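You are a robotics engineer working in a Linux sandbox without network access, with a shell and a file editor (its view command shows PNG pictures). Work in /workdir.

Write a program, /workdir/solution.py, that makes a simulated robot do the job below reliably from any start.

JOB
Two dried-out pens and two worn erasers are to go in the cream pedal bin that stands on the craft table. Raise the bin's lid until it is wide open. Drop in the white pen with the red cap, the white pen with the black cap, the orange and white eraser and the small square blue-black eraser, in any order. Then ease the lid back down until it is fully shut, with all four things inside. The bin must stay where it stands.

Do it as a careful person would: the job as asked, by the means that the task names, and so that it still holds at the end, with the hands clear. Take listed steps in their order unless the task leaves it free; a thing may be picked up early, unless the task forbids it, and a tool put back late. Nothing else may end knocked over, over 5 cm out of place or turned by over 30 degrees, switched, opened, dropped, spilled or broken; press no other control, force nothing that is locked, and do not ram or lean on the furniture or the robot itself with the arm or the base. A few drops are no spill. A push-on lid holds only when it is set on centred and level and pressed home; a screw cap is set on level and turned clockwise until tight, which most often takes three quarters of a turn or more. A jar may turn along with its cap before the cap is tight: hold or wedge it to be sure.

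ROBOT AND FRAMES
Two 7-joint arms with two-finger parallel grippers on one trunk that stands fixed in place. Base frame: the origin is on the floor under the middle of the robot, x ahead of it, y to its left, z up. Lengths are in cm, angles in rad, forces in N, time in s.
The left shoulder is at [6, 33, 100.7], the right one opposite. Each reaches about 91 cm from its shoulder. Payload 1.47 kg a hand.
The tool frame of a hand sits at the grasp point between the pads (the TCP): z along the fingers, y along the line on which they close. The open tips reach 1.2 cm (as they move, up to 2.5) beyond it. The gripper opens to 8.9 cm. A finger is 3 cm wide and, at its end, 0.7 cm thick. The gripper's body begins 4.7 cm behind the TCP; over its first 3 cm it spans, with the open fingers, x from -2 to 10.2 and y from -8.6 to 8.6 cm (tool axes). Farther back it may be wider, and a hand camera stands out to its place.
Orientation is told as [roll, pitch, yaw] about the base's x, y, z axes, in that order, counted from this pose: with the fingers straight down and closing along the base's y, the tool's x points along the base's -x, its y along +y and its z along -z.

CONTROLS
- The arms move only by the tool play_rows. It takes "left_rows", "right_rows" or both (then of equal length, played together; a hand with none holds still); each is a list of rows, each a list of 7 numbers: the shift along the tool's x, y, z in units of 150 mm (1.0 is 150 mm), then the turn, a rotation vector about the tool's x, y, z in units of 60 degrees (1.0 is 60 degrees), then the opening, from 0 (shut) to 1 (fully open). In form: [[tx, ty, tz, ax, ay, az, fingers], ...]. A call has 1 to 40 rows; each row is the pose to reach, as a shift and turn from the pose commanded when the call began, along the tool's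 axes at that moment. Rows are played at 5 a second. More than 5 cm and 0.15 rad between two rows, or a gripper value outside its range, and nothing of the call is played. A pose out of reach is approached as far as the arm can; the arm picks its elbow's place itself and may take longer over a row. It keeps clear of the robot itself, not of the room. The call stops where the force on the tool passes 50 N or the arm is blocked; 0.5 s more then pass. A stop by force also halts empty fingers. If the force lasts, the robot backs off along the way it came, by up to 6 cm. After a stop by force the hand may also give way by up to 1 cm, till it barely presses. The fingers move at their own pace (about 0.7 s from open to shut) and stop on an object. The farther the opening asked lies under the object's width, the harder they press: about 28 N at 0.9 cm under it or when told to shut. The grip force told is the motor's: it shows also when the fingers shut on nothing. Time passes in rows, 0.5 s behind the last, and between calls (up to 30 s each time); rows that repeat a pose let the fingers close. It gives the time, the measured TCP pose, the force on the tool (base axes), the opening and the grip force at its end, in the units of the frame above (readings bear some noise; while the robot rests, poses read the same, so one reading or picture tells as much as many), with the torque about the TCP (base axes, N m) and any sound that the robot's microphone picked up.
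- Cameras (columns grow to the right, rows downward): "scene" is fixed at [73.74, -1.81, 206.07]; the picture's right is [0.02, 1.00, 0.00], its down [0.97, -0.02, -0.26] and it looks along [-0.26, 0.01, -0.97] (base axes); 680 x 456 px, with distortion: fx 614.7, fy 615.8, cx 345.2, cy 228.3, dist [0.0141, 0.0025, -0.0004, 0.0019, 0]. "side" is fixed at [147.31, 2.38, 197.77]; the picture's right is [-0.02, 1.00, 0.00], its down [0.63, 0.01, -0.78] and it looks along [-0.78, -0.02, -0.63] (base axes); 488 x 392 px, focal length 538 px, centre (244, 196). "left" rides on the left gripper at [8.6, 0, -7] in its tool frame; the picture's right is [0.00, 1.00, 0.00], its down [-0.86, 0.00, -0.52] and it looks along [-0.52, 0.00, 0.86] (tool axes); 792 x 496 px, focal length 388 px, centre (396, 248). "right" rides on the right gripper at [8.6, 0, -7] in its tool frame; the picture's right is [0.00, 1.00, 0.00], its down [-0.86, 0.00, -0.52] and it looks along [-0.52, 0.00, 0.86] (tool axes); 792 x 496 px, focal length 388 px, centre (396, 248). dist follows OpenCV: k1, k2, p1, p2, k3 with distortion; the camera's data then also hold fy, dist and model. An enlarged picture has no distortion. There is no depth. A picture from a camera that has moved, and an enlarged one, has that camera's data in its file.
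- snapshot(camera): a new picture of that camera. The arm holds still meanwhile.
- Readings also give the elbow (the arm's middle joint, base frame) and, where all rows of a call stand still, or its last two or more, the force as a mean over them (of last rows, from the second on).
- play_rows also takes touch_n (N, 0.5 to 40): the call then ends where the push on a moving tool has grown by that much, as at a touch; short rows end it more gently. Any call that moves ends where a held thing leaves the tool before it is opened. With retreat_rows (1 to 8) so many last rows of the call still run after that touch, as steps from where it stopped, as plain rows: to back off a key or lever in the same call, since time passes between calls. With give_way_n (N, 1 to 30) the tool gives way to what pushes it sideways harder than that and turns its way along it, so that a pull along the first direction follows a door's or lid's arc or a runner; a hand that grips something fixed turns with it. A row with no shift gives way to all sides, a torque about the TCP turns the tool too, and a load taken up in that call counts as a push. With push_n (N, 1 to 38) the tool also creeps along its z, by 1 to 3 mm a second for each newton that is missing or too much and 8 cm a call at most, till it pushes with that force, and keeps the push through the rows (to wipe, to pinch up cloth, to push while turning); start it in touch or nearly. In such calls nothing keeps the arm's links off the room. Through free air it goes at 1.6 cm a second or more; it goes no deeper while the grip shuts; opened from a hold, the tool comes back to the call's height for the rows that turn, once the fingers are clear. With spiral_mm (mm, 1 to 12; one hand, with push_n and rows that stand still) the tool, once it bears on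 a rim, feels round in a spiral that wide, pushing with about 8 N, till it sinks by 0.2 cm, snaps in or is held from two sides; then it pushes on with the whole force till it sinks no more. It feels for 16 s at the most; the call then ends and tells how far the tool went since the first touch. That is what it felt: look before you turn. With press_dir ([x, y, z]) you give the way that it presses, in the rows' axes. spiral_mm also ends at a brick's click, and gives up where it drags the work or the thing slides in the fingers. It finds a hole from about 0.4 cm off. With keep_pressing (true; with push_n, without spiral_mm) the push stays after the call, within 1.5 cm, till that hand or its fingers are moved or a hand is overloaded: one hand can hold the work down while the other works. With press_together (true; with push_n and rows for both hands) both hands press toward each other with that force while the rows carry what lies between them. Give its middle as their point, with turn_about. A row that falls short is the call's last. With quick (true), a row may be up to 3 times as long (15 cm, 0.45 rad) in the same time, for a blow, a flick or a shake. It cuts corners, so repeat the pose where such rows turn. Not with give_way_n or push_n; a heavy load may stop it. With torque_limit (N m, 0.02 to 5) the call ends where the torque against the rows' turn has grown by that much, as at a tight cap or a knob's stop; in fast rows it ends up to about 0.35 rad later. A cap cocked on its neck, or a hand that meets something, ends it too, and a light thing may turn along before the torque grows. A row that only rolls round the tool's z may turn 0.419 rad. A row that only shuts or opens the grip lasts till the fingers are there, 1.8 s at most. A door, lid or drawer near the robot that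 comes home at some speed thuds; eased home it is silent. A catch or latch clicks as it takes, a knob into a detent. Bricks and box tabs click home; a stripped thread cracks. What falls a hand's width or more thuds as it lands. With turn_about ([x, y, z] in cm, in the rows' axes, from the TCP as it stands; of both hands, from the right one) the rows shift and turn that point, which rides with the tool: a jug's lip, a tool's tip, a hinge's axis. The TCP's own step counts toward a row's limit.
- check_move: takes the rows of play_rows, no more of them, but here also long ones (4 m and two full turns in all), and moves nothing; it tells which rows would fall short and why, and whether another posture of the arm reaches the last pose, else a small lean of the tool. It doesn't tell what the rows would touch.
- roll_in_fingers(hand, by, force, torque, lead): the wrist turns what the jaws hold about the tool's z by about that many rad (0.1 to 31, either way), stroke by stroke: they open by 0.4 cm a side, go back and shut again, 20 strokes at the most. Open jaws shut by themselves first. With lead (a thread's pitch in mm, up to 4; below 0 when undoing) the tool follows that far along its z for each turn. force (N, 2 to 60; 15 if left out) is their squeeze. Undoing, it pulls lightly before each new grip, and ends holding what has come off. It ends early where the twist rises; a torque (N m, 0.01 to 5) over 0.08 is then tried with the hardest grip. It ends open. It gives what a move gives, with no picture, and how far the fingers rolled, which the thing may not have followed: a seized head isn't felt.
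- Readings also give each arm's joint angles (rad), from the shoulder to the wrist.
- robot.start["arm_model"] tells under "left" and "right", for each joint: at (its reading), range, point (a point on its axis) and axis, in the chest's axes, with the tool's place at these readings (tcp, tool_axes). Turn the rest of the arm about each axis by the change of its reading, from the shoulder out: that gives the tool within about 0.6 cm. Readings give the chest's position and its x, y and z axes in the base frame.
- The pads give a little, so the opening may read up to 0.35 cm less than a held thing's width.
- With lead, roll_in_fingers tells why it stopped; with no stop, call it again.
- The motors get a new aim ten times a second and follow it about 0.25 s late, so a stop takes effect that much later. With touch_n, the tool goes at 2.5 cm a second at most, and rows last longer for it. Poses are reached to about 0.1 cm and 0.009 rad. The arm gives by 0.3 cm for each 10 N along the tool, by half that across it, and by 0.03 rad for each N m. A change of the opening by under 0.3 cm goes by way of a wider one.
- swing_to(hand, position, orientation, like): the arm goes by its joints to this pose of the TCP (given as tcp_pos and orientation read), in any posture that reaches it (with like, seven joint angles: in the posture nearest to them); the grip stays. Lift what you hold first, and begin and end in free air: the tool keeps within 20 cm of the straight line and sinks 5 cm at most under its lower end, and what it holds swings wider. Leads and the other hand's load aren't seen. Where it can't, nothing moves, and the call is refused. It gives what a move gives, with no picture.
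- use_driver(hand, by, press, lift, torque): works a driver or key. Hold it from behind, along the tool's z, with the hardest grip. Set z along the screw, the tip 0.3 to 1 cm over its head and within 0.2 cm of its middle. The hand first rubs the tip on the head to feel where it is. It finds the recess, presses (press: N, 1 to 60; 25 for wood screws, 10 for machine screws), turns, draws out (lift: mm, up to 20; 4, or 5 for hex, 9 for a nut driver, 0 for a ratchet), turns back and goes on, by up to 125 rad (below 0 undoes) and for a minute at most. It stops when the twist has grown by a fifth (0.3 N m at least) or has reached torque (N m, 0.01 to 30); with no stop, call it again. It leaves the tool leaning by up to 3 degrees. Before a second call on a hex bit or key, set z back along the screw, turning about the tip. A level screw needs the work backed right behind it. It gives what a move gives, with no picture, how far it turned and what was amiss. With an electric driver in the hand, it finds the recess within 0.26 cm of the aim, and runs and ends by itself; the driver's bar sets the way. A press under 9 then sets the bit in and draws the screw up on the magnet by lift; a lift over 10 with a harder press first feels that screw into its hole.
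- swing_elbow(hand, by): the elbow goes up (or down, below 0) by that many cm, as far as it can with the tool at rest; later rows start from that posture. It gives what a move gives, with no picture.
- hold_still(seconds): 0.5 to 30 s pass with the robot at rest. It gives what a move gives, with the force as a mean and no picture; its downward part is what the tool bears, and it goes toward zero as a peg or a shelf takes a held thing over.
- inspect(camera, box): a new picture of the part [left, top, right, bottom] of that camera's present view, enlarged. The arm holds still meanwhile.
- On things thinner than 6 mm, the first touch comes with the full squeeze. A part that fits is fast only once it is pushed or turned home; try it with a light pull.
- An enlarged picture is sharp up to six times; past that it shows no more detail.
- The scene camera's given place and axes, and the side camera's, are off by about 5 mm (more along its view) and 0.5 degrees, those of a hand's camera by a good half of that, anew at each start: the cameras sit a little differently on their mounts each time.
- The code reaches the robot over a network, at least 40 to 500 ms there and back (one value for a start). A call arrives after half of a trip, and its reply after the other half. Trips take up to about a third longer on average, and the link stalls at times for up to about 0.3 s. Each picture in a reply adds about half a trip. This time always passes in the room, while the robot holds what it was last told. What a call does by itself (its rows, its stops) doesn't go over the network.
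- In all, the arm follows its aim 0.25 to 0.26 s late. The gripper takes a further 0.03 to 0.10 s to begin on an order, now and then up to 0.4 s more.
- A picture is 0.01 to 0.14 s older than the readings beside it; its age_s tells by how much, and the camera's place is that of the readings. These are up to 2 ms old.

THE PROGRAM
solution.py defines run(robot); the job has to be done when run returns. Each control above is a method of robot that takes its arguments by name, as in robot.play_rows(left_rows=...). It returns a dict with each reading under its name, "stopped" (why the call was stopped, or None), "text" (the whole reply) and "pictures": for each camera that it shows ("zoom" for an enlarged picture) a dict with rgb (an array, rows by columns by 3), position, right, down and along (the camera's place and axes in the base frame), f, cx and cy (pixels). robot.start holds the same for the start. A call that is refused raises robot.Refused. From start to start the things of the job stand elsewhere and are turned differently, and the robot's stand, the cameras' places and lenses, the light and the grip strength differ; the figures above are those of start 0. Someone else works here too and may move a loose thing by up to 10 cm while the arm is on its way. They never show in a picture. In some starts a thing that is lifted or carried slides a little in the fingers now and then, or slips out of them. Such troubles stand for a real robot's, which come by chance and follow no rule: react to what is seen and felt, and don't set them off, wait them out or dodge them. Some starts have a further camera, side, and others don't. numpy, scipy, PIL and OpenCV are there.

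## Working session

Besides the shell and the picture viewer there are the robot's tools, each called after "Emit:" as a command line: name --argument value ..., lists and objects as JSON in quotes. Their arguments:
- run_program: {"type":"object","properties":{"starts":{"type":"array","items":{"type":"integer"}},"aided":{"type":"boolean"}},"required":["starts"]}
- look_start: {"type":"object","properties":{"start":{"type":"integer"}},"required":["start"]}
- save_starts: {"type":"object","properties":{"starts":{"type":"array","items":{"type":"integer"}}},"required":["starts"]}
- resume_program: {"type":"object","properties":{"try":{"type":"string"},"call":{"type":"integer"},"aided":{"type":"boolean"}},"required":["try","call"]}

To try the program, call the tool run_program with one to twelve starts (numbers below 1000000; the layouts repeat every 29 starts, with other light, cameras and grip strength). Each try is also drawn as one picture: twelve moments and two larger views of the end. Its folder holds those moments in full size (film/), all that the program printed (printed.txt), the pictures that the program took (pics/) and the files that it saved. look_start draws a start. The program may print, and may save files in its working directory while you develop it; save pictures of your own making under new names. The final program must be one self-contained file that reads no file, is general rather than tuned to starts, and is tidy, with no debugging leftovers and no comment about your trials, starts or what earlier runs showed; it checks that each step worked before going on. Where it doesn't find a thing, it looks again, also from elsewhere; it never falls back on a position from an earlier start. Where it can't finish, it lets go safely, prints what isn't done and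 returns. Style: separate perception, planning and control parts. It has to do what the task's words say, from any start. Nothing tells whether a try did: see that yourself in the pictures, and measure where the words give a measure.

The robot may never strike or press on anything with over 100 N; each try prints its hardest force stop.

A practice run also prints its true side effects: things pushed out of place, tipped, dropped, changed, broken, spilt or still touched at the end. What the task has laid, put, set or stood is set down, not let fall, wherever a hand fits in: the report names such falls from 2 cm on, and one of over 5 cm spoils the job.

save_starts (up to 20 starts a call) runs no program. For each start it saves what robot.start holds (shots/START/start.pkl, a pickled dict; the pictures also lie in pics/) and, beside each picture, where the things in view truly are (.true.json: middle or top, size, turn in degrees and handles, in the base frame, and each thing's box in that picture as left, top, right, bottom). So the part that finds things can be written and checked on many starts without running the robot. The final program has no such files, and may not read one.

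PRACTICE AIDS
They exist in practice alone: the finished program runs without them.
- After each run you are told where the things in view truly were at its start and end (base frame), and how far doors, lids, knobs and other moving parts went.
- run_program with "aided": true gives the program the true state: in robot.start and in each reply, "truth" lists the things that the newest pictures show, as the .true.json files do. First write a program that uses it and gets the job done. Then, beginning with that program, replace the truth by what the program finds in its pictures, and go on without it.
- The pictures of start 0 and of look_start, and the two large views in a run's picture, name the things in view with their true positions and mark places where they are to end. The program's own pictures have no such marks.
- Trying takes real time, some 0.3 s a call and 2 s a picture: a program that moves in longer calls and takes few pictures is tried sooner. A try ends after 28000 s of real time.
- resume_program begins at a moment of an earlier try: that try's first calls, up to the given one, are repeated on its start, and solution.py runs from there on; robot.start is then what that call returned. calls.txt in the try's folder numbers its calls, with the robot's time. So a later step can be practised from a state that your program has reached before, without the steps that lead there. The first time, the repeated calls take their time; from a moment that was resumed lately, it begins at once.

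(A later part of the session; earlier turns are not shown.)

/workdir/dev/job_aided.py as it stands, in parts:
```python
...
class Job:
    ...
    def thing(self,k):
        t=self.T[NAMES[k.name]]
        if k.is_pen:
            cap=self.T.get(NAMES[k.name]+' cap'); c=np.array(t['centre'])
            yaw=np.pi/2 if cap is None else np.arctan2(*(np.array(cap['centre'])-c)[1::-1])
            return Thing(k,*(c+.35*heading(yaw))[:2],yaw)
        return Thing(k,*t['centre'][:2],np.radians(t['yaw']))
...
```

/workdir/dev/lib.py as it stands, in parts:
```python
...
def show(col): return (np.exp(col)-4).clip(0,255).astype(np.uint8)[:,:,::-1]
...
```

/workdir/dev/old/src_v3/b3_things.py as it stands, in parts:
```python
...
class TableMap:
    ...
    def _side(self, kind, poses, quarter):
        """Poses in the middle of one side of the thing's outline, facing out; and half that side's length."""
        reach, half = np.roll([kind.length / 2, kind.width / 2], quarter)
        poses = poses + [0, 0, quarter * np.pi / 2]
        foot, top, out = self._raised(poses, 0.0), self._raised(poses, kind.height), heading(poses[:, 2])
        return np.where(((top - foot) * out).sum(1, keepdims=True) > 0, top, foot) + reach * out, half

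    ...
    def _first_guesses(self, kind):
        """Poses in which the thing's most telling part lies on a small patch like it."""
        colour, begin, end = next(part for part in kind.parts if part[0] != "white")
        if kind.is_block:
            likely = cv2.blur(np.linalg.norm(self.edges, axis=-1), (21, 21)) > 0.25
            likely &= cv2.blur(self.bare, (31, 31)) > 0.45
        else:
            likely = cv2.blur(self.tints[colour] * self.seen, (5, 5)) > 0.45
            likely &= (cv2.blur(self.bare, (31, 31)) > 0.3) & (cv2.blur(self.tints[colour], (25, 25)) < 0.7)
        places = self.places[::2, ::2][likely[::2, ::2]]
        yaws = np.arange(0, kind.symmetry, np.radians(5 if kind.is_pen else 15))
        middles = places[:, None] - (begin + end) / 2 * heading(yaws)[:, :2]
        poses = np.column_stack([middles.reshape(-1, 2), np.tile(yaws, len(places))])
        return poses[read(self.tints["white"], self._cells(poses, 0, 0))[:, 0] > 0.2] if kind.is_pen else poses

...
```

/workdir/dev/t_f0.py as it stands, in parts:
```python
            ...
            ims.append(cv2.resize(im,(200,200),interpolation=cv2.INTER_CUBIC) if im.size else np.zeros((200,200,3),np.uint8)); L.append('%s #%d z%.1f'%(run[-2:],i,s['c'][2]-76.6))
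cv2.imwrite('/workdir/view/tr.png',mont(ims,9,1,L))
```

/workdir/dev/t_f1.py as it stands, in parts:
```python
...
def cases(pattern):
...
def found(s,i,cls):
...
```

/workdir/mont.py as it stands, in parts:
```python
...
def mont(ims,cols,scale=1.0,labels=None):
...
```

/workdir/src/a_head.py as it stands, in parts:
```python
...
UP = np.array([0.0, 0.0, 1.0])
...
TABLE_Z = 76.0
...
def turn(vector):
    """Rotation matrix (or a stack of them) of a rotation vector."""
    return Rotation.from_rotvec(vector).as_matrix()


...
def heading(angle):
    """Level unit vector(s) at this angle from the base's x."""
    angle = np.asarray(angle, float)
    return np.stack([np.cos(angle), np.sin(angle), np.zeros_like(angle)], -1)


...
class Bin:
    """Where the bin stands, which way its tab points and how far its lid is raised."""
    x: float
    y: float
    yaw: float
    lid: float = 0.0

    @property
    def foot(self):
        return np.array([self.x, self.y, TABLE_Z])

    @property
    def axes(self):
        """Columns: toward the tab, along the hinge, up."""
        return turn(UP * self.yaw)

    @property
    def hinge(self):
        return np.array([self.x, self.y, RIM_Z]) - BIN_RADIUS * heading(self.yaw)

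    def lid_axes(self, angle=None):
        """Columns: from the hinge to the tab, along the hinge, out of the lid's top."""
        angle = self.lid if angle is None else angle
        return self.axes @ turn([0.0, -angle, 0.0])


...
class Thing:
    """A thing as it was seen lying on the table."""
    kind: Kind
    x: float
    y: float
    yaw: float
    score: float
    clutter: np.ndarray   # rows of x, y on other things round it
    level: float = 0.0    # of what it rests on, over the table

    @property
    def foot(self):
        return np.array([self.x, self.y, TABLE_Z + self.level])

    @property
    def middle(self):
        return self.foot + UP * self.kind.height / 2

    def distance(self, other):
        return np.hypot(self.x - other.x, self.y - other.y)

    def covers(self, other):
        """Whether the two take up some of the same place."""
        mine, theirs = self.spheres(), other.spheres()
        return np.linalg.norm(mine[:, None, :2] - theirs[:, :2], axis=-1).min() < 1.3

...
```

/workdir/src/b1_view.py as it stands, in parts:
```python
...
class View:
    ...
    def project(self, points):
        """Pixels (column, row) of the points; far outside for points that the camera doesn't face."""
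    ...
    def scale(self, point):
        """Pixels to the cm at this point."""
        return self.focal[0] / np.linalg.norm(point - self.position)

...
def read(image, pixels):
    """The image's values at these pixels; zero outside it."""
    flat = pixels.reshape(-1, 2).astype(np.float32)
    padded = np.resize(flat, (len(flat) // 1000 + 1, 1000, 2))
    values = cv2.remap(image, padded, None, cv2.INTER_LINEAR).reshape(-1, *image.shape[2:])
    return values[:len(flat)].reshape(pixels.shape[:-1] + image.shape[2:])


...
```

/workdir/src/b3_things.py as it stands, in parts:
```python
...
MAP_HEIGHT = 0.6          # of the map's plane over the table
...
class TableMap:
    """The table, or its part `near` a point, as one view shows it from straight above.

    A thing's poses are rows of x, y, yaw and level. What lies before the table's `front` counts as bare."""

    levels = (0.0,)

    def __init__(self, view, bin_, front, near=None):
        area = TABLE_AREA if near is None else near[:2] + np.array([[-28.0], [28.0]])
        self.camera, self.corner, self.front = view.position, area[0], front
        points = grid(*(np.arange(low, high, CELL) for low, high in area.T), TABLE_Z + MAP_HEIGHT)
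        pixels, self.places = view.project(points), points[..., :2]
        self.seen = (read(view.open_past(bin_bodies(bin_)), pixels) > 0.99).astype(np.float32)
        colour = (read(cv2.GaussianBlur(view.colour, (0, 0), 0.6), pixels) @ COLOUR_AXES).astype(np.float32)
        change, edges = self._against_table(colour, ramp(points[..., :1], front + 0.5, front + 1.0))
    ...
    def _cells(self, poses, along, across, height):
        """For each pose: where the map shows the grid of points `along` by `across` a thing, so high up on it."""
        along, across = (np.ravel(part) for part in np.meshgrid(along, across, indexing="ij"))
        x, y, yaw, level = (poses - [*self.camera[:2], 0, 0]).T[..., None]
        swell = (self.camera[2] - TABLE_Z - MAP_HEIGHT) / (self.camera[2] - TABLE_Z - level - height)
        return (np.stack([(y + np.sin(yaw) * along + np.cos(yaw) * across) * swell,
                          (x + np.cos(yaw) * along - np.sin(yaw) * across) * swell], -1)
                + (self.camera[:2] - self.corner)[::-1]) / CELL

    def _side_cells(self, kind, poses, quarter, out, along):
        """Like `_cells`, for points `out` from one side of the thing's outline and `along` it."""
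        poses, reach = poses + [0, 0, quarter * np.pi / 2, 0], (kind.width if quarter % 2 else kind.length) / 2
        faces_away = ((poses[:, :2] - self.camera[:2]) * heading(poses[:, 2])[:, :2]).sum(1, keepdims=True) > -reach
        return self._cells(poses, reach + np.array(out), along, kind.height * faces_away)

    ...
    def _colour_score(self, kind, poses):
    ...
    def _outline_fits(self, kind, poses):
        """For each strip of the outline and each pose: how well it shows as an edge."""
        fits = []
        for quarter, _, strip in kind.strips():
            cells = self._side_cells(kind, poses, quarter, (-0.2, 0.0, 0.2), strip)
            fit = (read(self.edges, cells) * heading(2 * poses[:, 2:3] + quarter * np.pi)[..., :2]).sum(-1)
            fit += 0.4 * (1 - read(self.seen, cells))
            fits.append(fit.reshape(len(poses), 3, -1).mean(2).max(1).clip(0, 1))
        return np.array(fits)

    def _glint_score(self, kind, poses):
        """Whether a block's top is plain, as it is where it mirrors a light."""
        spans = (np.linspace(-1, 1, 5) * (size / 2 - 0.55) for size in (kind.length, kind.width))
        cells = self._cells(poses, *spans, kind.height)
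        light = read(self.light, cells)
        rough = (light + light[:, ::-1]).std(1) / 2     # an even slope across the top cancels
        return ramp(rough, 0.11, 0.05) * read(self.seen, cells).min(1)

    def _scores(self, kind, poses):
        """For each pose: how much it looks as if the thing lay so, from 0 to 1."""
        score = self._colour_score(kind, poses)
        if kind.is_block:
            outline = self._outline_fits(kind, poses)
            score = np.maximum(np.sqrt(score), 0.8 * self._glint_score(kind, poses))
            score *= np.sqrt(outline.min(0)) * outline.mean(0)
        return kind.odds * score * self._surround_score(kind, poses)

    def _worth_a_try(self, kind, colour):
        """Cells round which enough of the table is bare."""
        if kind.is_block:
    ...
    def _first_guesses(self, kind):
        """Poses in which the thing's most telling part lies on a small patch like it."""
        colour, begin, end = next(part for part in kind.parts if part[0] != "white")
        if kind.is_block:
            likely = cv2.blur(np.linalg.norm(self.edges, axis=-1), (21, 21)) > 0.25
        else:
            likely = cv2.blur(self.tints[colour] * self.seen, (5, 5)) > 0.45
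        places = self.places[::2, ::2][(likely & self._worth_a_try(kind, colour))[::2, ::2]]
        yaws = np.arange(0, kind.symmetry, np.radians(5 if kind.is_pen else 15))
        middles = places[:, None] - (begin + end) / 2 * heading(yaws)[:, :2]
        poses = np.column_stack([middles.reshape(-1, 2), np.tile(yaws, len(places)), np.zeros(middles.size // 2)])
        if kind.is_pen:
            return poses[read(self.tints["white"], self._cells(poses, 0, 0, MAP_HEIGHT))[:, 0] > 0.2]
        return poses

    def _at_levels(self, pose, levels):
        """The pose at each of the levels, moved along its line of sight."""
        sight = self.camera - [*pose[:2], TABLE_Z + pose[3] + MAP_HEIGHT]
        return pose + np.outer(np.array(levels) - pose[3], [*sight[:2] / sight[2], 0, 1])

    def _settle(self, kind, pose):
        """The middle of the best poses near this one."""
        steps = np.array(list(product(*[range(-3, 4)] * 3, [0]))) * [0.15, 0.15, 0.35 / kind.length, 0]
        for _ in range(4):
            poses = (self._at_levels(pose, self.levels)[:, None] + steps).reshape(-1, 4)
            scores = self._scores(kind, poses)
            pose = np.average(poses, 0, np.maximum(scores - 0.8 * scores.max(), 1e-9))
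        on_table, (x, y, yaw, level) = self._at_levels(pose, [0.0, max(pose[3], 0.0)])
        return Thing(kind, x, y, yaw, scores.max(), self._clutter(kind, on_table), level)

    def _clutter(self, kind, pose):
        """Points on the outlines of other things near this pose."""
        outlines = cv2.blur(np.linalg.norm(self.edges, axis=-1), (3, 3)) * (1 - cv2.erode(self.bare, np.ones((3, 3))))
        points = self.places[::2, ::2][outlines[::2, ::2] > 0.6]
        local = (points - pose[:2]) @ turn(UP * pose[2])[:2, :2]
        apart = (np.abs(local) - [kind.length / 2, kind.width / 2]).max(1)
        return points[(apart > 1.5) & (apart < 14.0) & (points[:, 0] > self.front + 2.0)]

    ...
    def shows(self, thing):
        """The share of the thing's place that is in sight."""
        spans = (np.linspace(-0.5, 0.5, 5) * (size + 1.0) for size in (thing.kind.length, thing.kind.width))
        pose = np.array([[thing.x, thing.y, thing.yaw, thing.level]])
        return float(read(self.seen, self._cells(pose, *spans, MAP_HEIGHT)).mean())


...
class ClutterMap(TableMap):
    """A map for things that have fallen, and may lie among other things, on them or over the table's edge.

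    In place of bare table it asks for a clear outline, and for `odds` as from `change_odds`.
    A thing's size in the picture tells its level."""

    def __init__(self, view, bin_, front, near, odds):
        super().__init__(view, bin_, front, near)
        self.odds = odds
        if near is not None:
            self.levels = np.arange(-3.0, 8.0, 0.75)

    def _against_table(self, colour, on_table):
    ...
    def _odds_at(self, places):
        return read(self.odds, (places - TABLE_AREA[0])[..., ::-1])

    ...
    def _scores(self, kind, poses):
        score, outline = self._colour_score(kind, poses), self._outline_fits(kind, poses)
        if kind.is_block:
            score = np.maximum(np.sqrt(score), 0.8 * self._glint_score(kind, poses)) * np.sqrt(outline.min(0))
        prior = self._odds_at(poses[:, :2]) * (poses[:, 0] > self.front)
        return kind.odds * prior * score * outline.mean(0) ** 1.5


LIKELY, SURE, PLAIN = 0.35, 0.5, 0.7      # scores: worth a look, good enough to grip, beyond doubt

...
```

```bash
cd /workdir && cp dev/old/src_v3/a_head.py /tmp/a_old.py && python - <<'EOF'
p='src/a_head.py'; s=open(p).read()
s=s.replace('''    level: float = 0.0    # of what it rests on, over the table

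    @property
    def foot(self):
        return np.array([self.x, self.y, TABLE_Z + self.level])

    @property
    def middle(self):
        return self.foot + UP * self.kind.height / 2
''','''
    @property
    def middle(self):
        return np.array([self.x, self.y, TABLE_Z + self.kind.height / 2])
''')
open(p,'w').write(s)
p='src/b3_things.py'; s=open(p).read()
def rep(a,b):
    global s
    assert a in s,a
    s=s.replace(a,b)
rep('''    A thing's poses are rows of x, y, yaw and level. What lies before the table's `front` counts as bare."""

    levels = (0.0,)
''','''    A thing's poses are rows of x, y and yaw. What lies before the table's `front` counts as bare."""
''')
rep('''        x, y, yaw, level = (poses - [*self.camera[:2], 0, 0]).T[..., None]
        swell = (self.camera[2] - TABLE_Z - MAP_HEIGHT) / (self.camera[2] - TABLE_Z - level - height)
''','''        x, y, yaw = (poses - [*self.camera[:2], 0]).T[..., None]
        swell = (self.camera[2] - TABLE_Z - MAP_HEIGHT) / (self.camera[2] - TABLE_Z - height)
''')
rep("[0, 0, quarter * np.pi / 2, 0]","[0, 0, quarter * np.pi / 2]")
rep("heading(2 * poses[:, 2:3] + quarter","heading(2 * poses[:, 2:] + quarter")
rep(", np.tile(yaws, len(places)), np.zeros(middles.size // 2)])",", np.tile(yaws, len(places))])")
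a=s.index('    def _at_levels'); b=s.index('    def _clutter')
s=s[:a]+'''    def _settle(self, kind, pose):
        """The middle of the best poses near this one."""
        steps = np.array(list(product(range(-3, 4), repeat=3))) * [0.15, 0.15, 0.35 / kind.length]
        for _ in range(4):
            scores = self._scores(kind, pose + steps)
            pose = pose + np.average(steps, 0, np.maximum(scores - 0.8 * scores.max(), 1e-9))
        return Thing(kind, *pose, scores.max(), self._clutter(kind, pose))

'''+s[b:]
rep('''        pose = np.array([[thing.x, thing.y, thing.yaw, thing.level]])
        return float(read(self.seen, self._cells(pose, *spans, MAP_HEIGHT)).mean())
''','''        return float(read(self.seen, self._cells(np.array([[thing.x, thing.y, thing.yaw]]), *spans, MAP_HEIGHT)).mean())
''')
rep('''        if near is not None:
            self.levels = np.arange(-3.0, 8.0, 0.75)
''','')
rep('''as from `change_odds`.
    A thing's size in the picture tells its level."""''','''as from `change_odds`."""''')
a=s.index('    def _scores(self, kind, poses):\n        score, outline'); b=s.index('LIKELY, SURE')
s=s[:a]+'''    def _scores(self, kind, poses):
        """A raised thing looks longer, so only a block's ends have to show."""
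        score, outline = self._colour_score(kind, poses), self._outline_fits(kind, poses)
        if kind.is_block:
            score = np.maximum(np.sqrt(score), 0.8 * self._glint_score(kind, poses)) * np.sqrt(outline.min(0))
        else:
            outline = outline[2:]
        return kind.odds * self._odds_at(poses[:, :2]) * (poses[:, 0] > self.front) * score * outline.mean(0) ** 1.5


'''+s[b:]
open(p,'w').write(s)
EOF
cd dev; export OMP_NUM_THREADS=1; (python t_f1.py 0 '036*' & python t_f1.py 1 '036*' & wait) | sort -n | sed 's/ z[+-]0.0//g'
cat > t_f2.py <<'EOF'
from t_f1 import *
C=list(cases(sys.argv[1])); ims=[];L=[]
for j in map(int,sys.argv[2:]):
    s=C[j]
    for i in (list(range(s['a'],s['b']))*2)[:5]:
        M,h,f,vis=found(s,i,1); v=s['D'][i][3]; p=v.project(s['true']).astype(int); r=int(9*v.scale(s['true'])); Z=300/(2*r)
        im=cv2.copyMakeBorder(show(v.colour),r,r,r,r,0)[max(p[1],0):p[1]+2*r,max(p[0],0):p[0]+2*r]
        im=cv2.resize(im,(300,300),interpolation=cv2.INTER_CUBIC) if im.size else np.zeros((300,300,3),np.uint8)
        for t,col in((h,(0,255,0)),(f,(0,255,255))):
            if t:
                k=t.kind; c=t.middle+np.array([[a*k.length/2,b*k.width/2,0] for a,b in((1,1),(1,-1),(-1,-1),(-1,1))])@turn(UP*t.yaw).T
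                P=((v.project(c)-p+r+.5)*Z).astype(np.int32); cv2.polylines(im,[P],True,col,1); cv2.putText(im,'%.2f'%t.score,tuple(map(int,P[0])),0,.6,col,2)
        ims.append(im); L.append('%d #%d %s'%(j,i,s['D'][i][2]))
cv2.imwrite('/workdir/view/tr.png',mont(ims,5,1,L))
EOF
python t_f2.py '036*' 5 8 20 12
```

```text
 0 10 #11 red z0.0 si  -  f0.00 | sc  -  f0.00 | ri 0.94 f0.00 e0.2 | ri 0.96 f0.00 e0.2
 1 10 #17 bla z1.2 si 0.68 f0.26 | sc 0.74 f0.29 | le 0.59 f0.33 e1.3 z-1.2 | le 0.88 f0.28 e0.3 z-1.2 | le 0.59 f0.14 e1.4 z-1.2
 2 10 #24 ora z1.2 si 0.41 f0.00 | sc 0.54 f0.00 | le 0.79 f0.00 e0.1 z-1.2 | le 0.78 f0.00 e0.5 z-1.2 | le 0.75 f0.00 e0.6 z-1.2
 3 11 #11 red z0.0 si  -  f0.00 | sc 0.80 f0.00 | ri 0.95 f0.00 e0.4 | ri 0.94 f0.00 e0.4
 4 11 #23 ora z0.0 si  -  f0.00 | sc 0.81 f0.00 | ri 0.95 f0.00 e0.3 | ri 0.97 f0.00 e0.3 | ri 0.90 f0.00 e0.3
 5 11 #30 blu z0.0 si 0.83 f0.10 | sc 0.53 f0.33 | ri 0.66 f0.19 e0.2 | ri 0.82 f0.00 e0.2 | ri 0.83 f0.38 e0.2
 6 13 #15 ora z1.2 si  -  f0.49 | sc 0.49 f0.57 | le 0.91 f0.18 e0.4 z-1.2 | le 0.86 f0.19 e0.6 z-1.2
 7 14 #11 red z1.2 si 0.54 f0.00 | sc 0.64 f0.00 | le 0.89 f0.00 e0.5 z-1.2 | le 0.77 f0.00 e0.7 z-1.2 | le 0.81 f0.00 e0.6 z-1.2
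 8 14 #22 blu z5.1 si 0.66 f0.43 | sc 0.35 f0.62 | ri 0.70 f0.00 e1.5 z-5.1 | ri 0.75 f0.12 e0.8 z-5.1
 9 16 #11 red z1.2 si 0.49 f0.00 | sc 0.74 f0.00 | le 0.91 f0.00 e0.5 z-1.2 | le 0.94 f0.00 e0.2 z-1.2
10 16 #17 bla z0.0 si  -  f0.00 | sc 0.85 f0.00 | ri 0.96 f0.00 e0.1 | ri 0.95 f0.00 e0.1
11 16 #23 ora z0.5 si  -  f0.00 | sc 0.66 f0.00 | ri 0.77 f0.00 e0.2 | ri 0.77 f0.00 e0.1
12 16 #29 blu z1.5 si 0.59 f0.23 | sc 0.60 f0.00 | le 0.74 f0.33 e0.1 z-1.5 | le 0.67 f0.26 e0.3 z-1.5 | le 0.79 f0.19 e0.6 z-1.5
13 18 #11 red z0.0 si 0.80 f0.00 | sc  -  f0.00 | le 0.95 f0.00 e0.0 | le 0.94 f0.00 e0.1 | le 0.94 f0.00 e0.1
14 18 #20 ora z1.5 si 0.89 f0.00 | sc 0.87 f0.00 | le 0.98 f0.00 e0.8 z-1.5 | le 0.96 f0.00 e0.5 z-1.5
15 21 #11 red z2.1 si 0.00 f0.00 | sc 0.63 f0.00 | le 0.87 f0.00 e0.5 z-2.1 | le 0.96 f0.12 e0.7 z-2.1
16 21 #17 bla z1.2 si 0.61 f0.30 | sc 0.74 f0.00 | le 0.85 f0.00 e0.2 z-1.2 | le 0.92 f0.00 e0.6 z-1.2
17 21 #23 ora z1.5 si 0.89 f0.00 | sc 0.88 f0.15 | le 0.93 f0.00 e0.5 z-1.5 | le 0.94 f0.15 e0.1 z-1.5
18 22 #15 ora z1.5 si 0.11 f0.43 | sc 0.75 f0.47 | le 0.92 f0.22 e0.3 z-1.5 | le 0.91 f0.00 e0.5 z-1.5
19 23 #11 red z0.0 si  -  f0.00 | sc 0.77 f0.00 | ri 0.95 f0.00 e0.2 | ri 0.93 f0.00 e0.2 | ri 0.93 f0.00 e0.3
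20 23 #22 blu z0.8 si  -  f0.56 | sc 0.66 f0.65 | ri 0.45 f0.46 e0.5 | ri 0.55 f0.51 e0.3 | ri 0.70 f0.50 e0.2
21 25 #15 ora z1.5 si 0.82 f0.48 | sc  -  f0.00 | le 0.97 f0.00 e0.4 z-1.5 | le 0.96 f0.35 e0.2 z-1.5
99 time 0.2910680965501435
99 time 0.3224848210811615
```

View /workdir/view/tr.png

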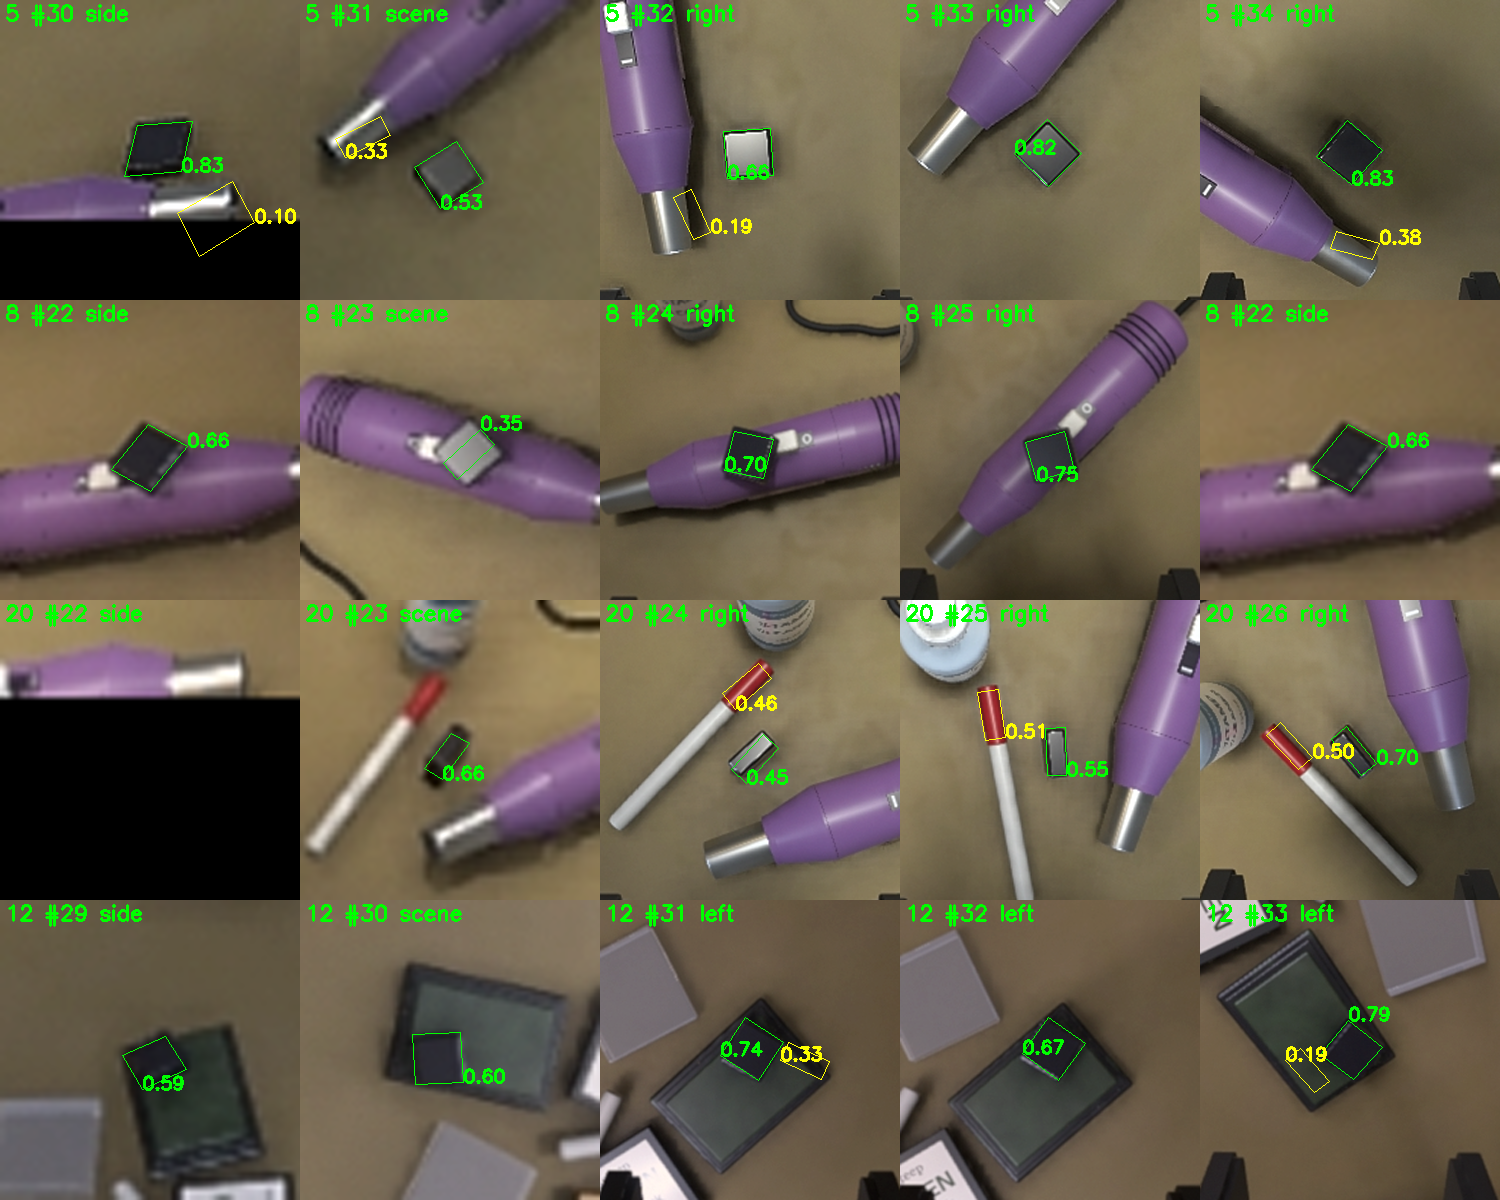

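```bash
cd /workdir && wc -l src/* dev/*.py && cat mk.sh && cat src/a_head.py src/b1_view.py
```

```text
   177 src/a_head.py
   114 src/b1_view.py
   150 src/b2_bin.py
   302 src/b3_things.py
   151 src/c_kin.py
   324 src/d_plan.py
   250 src/e_plan2.py
   116 src/f_ctl.py
   326 src/g_job.py
    15 dev/cam.py
    21 dev/data.py
    15 dev/dump.py
    11 dev/ik1.py
   118 dev/job_aided.py
    15 dev/job_sw.py
   766 dev/k1.py
    25 dev/kin0.py
    69 dev/l0.py
    43 dev/lib.py
    44 dev/lib0.py
    17 dev/m1.py
    13 dev/m2.py
    14 dev/ov.py
    14 dev/ov2.py
    28 dev/ov3.py
    18 dev/sl.py
   925 dev/sol_aided_v1.py
    17 dev/t2.py
    11 dev/t3.py
     7 dev/t4.py
    12 dev/t_b1.py
    40 dev/t_b2.py
    16 dev/t_b3.py
    10 dev/t_b4.py
    15 dev/t_c1.py
    26 dev/t_c2.py
     6 dev/t_ch.py
    17 dev/t_cl.py
    10 dev/t_f0.py
    36 dev/t_f1.py
    14 dev/t_f2.py
    12 dev/t_l1.py
    24 dev/t_lid.py
     7 dev/t_p1.py
    21 dev/t_p2.py
    23 dev/t_p3.py
    15 dev/t_p4.py
     7 dev/t_p4s.py
    20 dev/t_t1.py
    27 dev/t_t2.py
    15 dev/t_t3.py
    11 dev/t_t3s.py
    14 dev/t_t4.py
     9 dev/t_x.py
    27 dev/tr.py
    52 dev/trace.py
    18 dev/x_lid.py
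    18 dev/x_lid2.py
    19 dev/x_lid3.py
     9 dev/x_lid4.py
    13 dev/x_lid5.py
    10 dev/x_odd.py
    26 dev/x_onto.py
    10 dev/x_ontodata.py
    37 dev/x_slip.py
    32 dev/x_slipdata.py
  4794 total
cd /workdir
cat src/[a-g]*.py > solution.py
if [ "$1" = dev ]; then cat dev/trace.py >> solution.py; fi
if [ -n "$2" ]; then cat $2 >> solution.py; fi
python -c "import ast;ast.parse(open('solution.py').read())"; python -m pyflakes solution.py 2>/dev/null; wc -l solution.py
"""Raise a pedal bin's lid, drop two pens and two erasers in, and ease the lid shut.

The file has four parts: what is known of the scene, perception, planning and control.
Lengths are in cm and angles in rad, in the robot's base frame unless said otherwise.
"""
from dataclasses import dataclass, replace
from itertools import product

import cv2
import numpy as np
from scipy.spatial.transform import Rotation

# ======================================================================================
# The scene: geometry helpers, the hands, the bin and the things that go into it
# ======================================================================================

UP = np.array([0.0, 0.0, 1.0])
HANDS = ("left", "right")
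FINGERS_DOWN = np.diag([-1.0, 1.0, -1.0])
FULL_OPENING = 8.87
FINGER_HALF_WIDTH = 1.5
FINGER_THICKNESS = 0.7
HAND_CAMERA_PLACE = np.array([8.6, 0.0, -7.0])
HAND_CAMERA_ALONG = np.array([-0.518, 0.0, 0.855])

TABLE_Z = 76.0
BIN_RADIUS = 12.5
RIM_Z = TABLE_Z + 34.9
LID_HEIGHT = 4.6
LID_OPEN = np.radians(94.0)
TAB_END = 14.7            # from the bin's axis
TAB_HALF_WIDTH = 4.0
TAB_THICKNESS = 0.6
TAB_RISE = 0.2            # of the tab's middle over the hinge
PEDAL_END = 17.5
PEDAL_HALF_WIDTH = 5.0
PEDAL_Z = TABLE_Z + 4.4


class Trouble(Exception):
    """A step could not be done."""


def unit(v):
    v = np.asarray(v, float)
    return v / np.linalg.norm(v, axis=-1, keepdims=True)


def turn(vector):
    """Rotation matrix (or a stack of them) of a rotation vector."""
    return Rotation.from_rotvec(vector).as_matrix()


def turn_vector(matrix):
    return Rotation.from_matrix(matrix).as_rotvec()


def wrapped(angle, period=2 * np.pi):
    return (angle + period / 2) % period - period / 2


def heading(angle):
    """Level unit vector(s) at this angle from the base's x."""
    angle = np.asarray(angle, float)
    return np.stack([np.cos(angle), np.sin(angle), np.zeros_like(angle)], -1)


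def tool_axes(z, x):
    """Tool orientation with its z along `z` and its x as near to `x` as can be."""
    z = unit(z)
    x = unit(x - z * np.dot(x, z))
    return np.column_stack([x, np.cross(z, x), z])


def tip_reach(opening):
    """How far the finger tips stand beyond the TCP; they swing on 5.5 cm links."""
    return np.sqrt(5.5 ** 2 - (opening / 2 - 0.89) ** 2) - 3.0


@dataclass(frozen=True)
class Bin:
    """Where the bin stands, which way its tab points and how far its lid is raised."""
    x: float
    y: float
    yaw: float
    lid: float = 0.0

    @property
    def foot(self):
        return np.array([self.x, self.y, TABLE_Z])

    @property
    def axes(self):
        """Columns: toward the tab, along the hinge, up."""
        return turn(UP * self.yaw)

    @property
    def hinge(self):
        return np.array([self.x, self.y, RIM_Z]) - BIN_RADIUS * heading(self.yaw)

    def lid_axes(self, angle=None):
        """Columns: from the hinge to the tab, along the hinge, out of the lid's top."""
        angle = self.lid if angle is None else angle
        return self.axes @ turn([0.0, -angle, 0.0])


@dataclass(frozen=True)
class Kind:
    """A thing of the job: its size, and its coloured stretches along its length."""
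    name: str
    length: float
    width: float
    height: float
    parts: tuple          # (colour, from, to), measured from the middle
    odds: float = 1.0     # of its lying so

    @property
    def is_pen(self):
        return self.length > FULL_OPENING

    @property
    def is_block(self):
        return len(self.parts) == 1

    @property
    def symmetry(self):
        """The least turn after which it looks the same."""
        return 2 * np.pi if not self.is_block else np.pi / 2 if self.length == self.width else np.pi

    def strips(self):
        """Its outline in pieces: the side in quarter turns, the colour there, and points along the side."""
        strips = [(quarter, self.parts[part][0], np.linspace(-1, 1, 4) * (self.width / 2 - 0.4))
                  for quarter, part in ((0, -1), (2, 0))]
        return strips + [(quarter, colour, (quarter - 2) * np.linspace(begin + 0.4, end - 0.4, 6))
                         for quarter, (colour, begin, end) in product((1, 3), self.parts)]

    def on_edge(self):
        return self if self.is_pen else replace(self, width=self.height, height=self.width, odds=0.8)


KINDS = (
    Kind("pen with the red cap", 13.6, 1.15, 1.15, (("white", -6.8, 3.4), ("red", 3.4, 6.8))),
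    Kind("pen with the black cap", 13.6, 1.15, 1.15, (("white", -6.8, 3.4), ("black", 3.4, 6.8))),
    Kind("orange and white eraser", 6.2, 2.2, 1.2, (("orange", -3.1, 0.8), ("white", 0.8, 3.1))),
    Kind("blue-black eraser", 2.8, 2.8, 1.2, (("black", -1.4, 1.4),)),
)


@dataclass(frozen=True, eq=False)
class Thing:
    """A thing as it was seen lying on the table."""
    kind: Kind
    x: float
    y: float
    yaw: float
    score: float
    clutter: np.ndarray   # rows of x, y on other things round it

    @property
    def middle(self):
        return np.array([self.x, self.y, TABLE_Z + self.kind.height / 2])

    def distance(self, other):
        return np.hypot(self.x - other.x, self.y - other.y)

    def covers(self, other):
        """Whether the two take up some of the same place."""
        mine, theirs = self.spheres(), other.spheres()
        return np.linalg.norm(mine[:, None, :2] - theirs[:, :2], axis=-1).min() < 1.3

    def spheres(self):
        """Rows of x, y, z, radius that enclose it."""
        kind = self.kind
        count = int(np.ceil(kind.length / 2.3))
        along = (np.arange(count) + 0.5) / count * kind.length - kind.length / 2
        centres = self.middle + along[:, None] * heading(self.yaw)
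        return np.column_stack([centres, np.full(count, np.hypot(kind.width, kind.length / count) / 2)])


# ======================================================================================
# Perception: pictures, and finding the bin and the things in them
# ======================================================================================

class View:
    """One picture and its camera. `robot` holds rows of x, y, z, radius that may block the sight."""

    def __init__(self, picture, robot):
        self.position = np.array(picture["position"], float)
        self.axes = np.column_stack([picture["right"], picture["down"], picture["along"]])
        self.focal = np.array([picture["f"], picture.get("fy", picture["f"])])
        self.centre = np.array([picture["cx"], picture["cy"]]) - 0.5
        self.distortion = picture.get("dist", np.zeros(5))
        self.colour = np.log(picture["rgb"].astype(np.float32) + 4.0)
        self.open = self._past(robot)

    def _past(self, spheres):
        """One where a pixel's line of sight passes all the spheres, else zero."""
        height, width = self.colour.shape[:2]
        pixels = np.stack(np.meshgrid(np.arange(1.5, width, 4), np.arange(1.5, height, 4)), -1)
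        sights = unit(np.dstack([(pixels - self.centre) / self.focal, np.ones(pixels.shape[:2])]))
        centres = (spheres[:, :3] - self.position) @ self.axes
        tangents = (centres ** 2).sum(1) - (spheres[:, 3] + 0.4) ** 2
        blocked = (sights @ centres[tangents > 0].T > np.sqrt(tangents[tangents > 0])).any(-1)
        return cv2.resize((~blocked).astype(np.float32), (width, height))

    def project(self, points):
        """Pixels (column, row) of the points; far outside for points that the camera doesn't face."""
        local = (points - self.position) @ self.axes
        x, y = (local[..., i] / np.maximum(local[..., 2], 1e-3) for i in (0, 1))
        k1, k2, p1, p2, k3 = self.distortion
        square = x * x + y * y
        swell = 1 + square * (k1 + square * (k2 + square * k3))
        lens = np.stack([x * swell + 2 * p1 * x * y + p2 * (square + 2 * x * x),
                         y * swell + 2 * p2 * x * y + p1 * (square + 2 * y * y)], -1)
        return np.where((square < 4.0)[..., None], lens * self.focal + self.centre, -1e3)

    def scale(self, point):
        """Pixels to the cm at this point."""
        return self.focal[0] / np.linalg.norm(point - self.position)

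    def open_past(self, bodies):
        """Like `open`, but also zero on these convex bodies, each given by its corners."""
        mask = self.open.copy()
        for corners in bodies:
            local = (corners - self.position) @ self.axes
            ahead, behind = local[local[:, 2] > 2.0], local[local[:, 2] <= 2.0, None]
            if len(ahead):
                cuts = behind + (ahead - behind) * (2.0 - behind[..., 2:]) / (ahead - behind)[..., 2:]
                local = np.vstack([ahead, cuts.reshape(-1, 3)])
                pixels = local[:, :2] / local[:, 2:] * self.focal + self.centre
                cv2.fillConvexPoly(mask, cv2.convexHull(pixels.round().astype(np.int32)), 0.0)
        return mask

    def slopes(self, blur):
        """The colours' change to the right and downward over about `blur` pixels."""
        smooth = cv2.GaussianBlur(self.colour, (0, 0), blur)
        gain = 2.5 * np.hypot(blur, 0.8) / 8
        return [cv2.Sobel(smooth, -1, dx, 1 - dx, scale=gain) for dx in (1, 0)]


def read(image, pixels):
    """The image's values at these pixels; zero outside it."""
    flat = pixels.reshape(-1, 2).astype(np.float32)
    padded = np.resize(flat, (len(flat) // 1000 + 1, 1000, 2))
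    values = cv2.remap(image, padded, None, cv2.INTER_LINEAR).reshape(-1, *image.shape[2:])
    return values[:len(flat)].reshape(pixels.shape[:-1] + image.shape[2:])


def grid(xs, ys, z):
    """Points (len(xs), len(ys), 3) on a level plane."""
    return np.stack(np.meshgrid(xs, ys, [z], indexing="ij"), -1)[:, :, 0]


def edge_fit(view, slopes, points, along, outward=None):
    """How well the picture has edges at these points that run `along`: -1 to 1, and 0 where unseen.

    With `outward`, the picture also has to turn lighter that way."""
    pixels = view.project(points)
    run = unit(view.project(points + 0.1 * along) - pixels + 1e-9)
    across = run[..., ::-1] * [1, -1]
    right, down = (read(slope, pixels) for slope in slopes)
    over, beside = (right * way[..., :1] + down * way[..., 1:] for way in (across, run))
    if outward is None:
        over, beside = (over ** 2).mean(-1), (beside ** 2).mean(-1)
        size = np.sqrt(over + beside) + 1e-6
        return (over - beside) / size / (size + 0.25)
    side = np.sign(((view.project(points + 0.1 * outward) - pixels) * across).sum(-1))
    over, beside = side * over.mean(-1), beside.mean(-1)
    size = np.hypot(over, beside) + 1e-6
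    return over * np.abs(over) / size / (size + 0.5)


# An open finger's outline as the hand's camera sees it: from, to and outward, in the tool's axes.
FINGER_OUTLINE = np.array([((1.42, 5.28, 1.05), (1.42, 5.28, 0.0), (0, 1, 0)),
                           ((1.42, 5.38, -0.4), (1.42, 5.38, -1.6), (0, 1, 0)),
                           ((1.42, 4.8, 1.1), (1.42, 5.2, 1.1), (0, 0, 1)),
                           ((1.1, 4.52, 1.1), (-1.1, 4.52, 1.1), (0, 0, 1)),
                           ((-1.53, 4.52, 0.7), (-1.53, 4.52, -0.5), (-1, 0, 0))])


def camera_error(view, position, axes):
    """How far a hand's camera sits from its given place, in the tool's axes, as its open fingers show."""
    begin, end, outward = np.repeat(np.vstack([FINGER_OUTLINE, FINGER_OUTLINE * [1, -1, 1]]), 6, 0).transpose(1, 0, 2)
    points = begin + np.resize(np.linspace(0, 1, 6), (len(begin), 1)) * (end - begin)
    error = np.zeros(3)
    for step, count, blur in ((0.1, 9, 2.5), (0.025, 5, 1.0)):
        errors = error + step * np.array(list(product(range(-count, count + 1), repeat=3)))
        fit = edge_fit(view, view.slopes(blur), position + (points - errors[:, None]) @ axes.T,
                       unit(end - begin) @ axes.T, outward @ axes.T).mean(1)
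        error = errors[fit.argmax()]
    return error if fit.max() > 0.3 else np.zeros(3)
```

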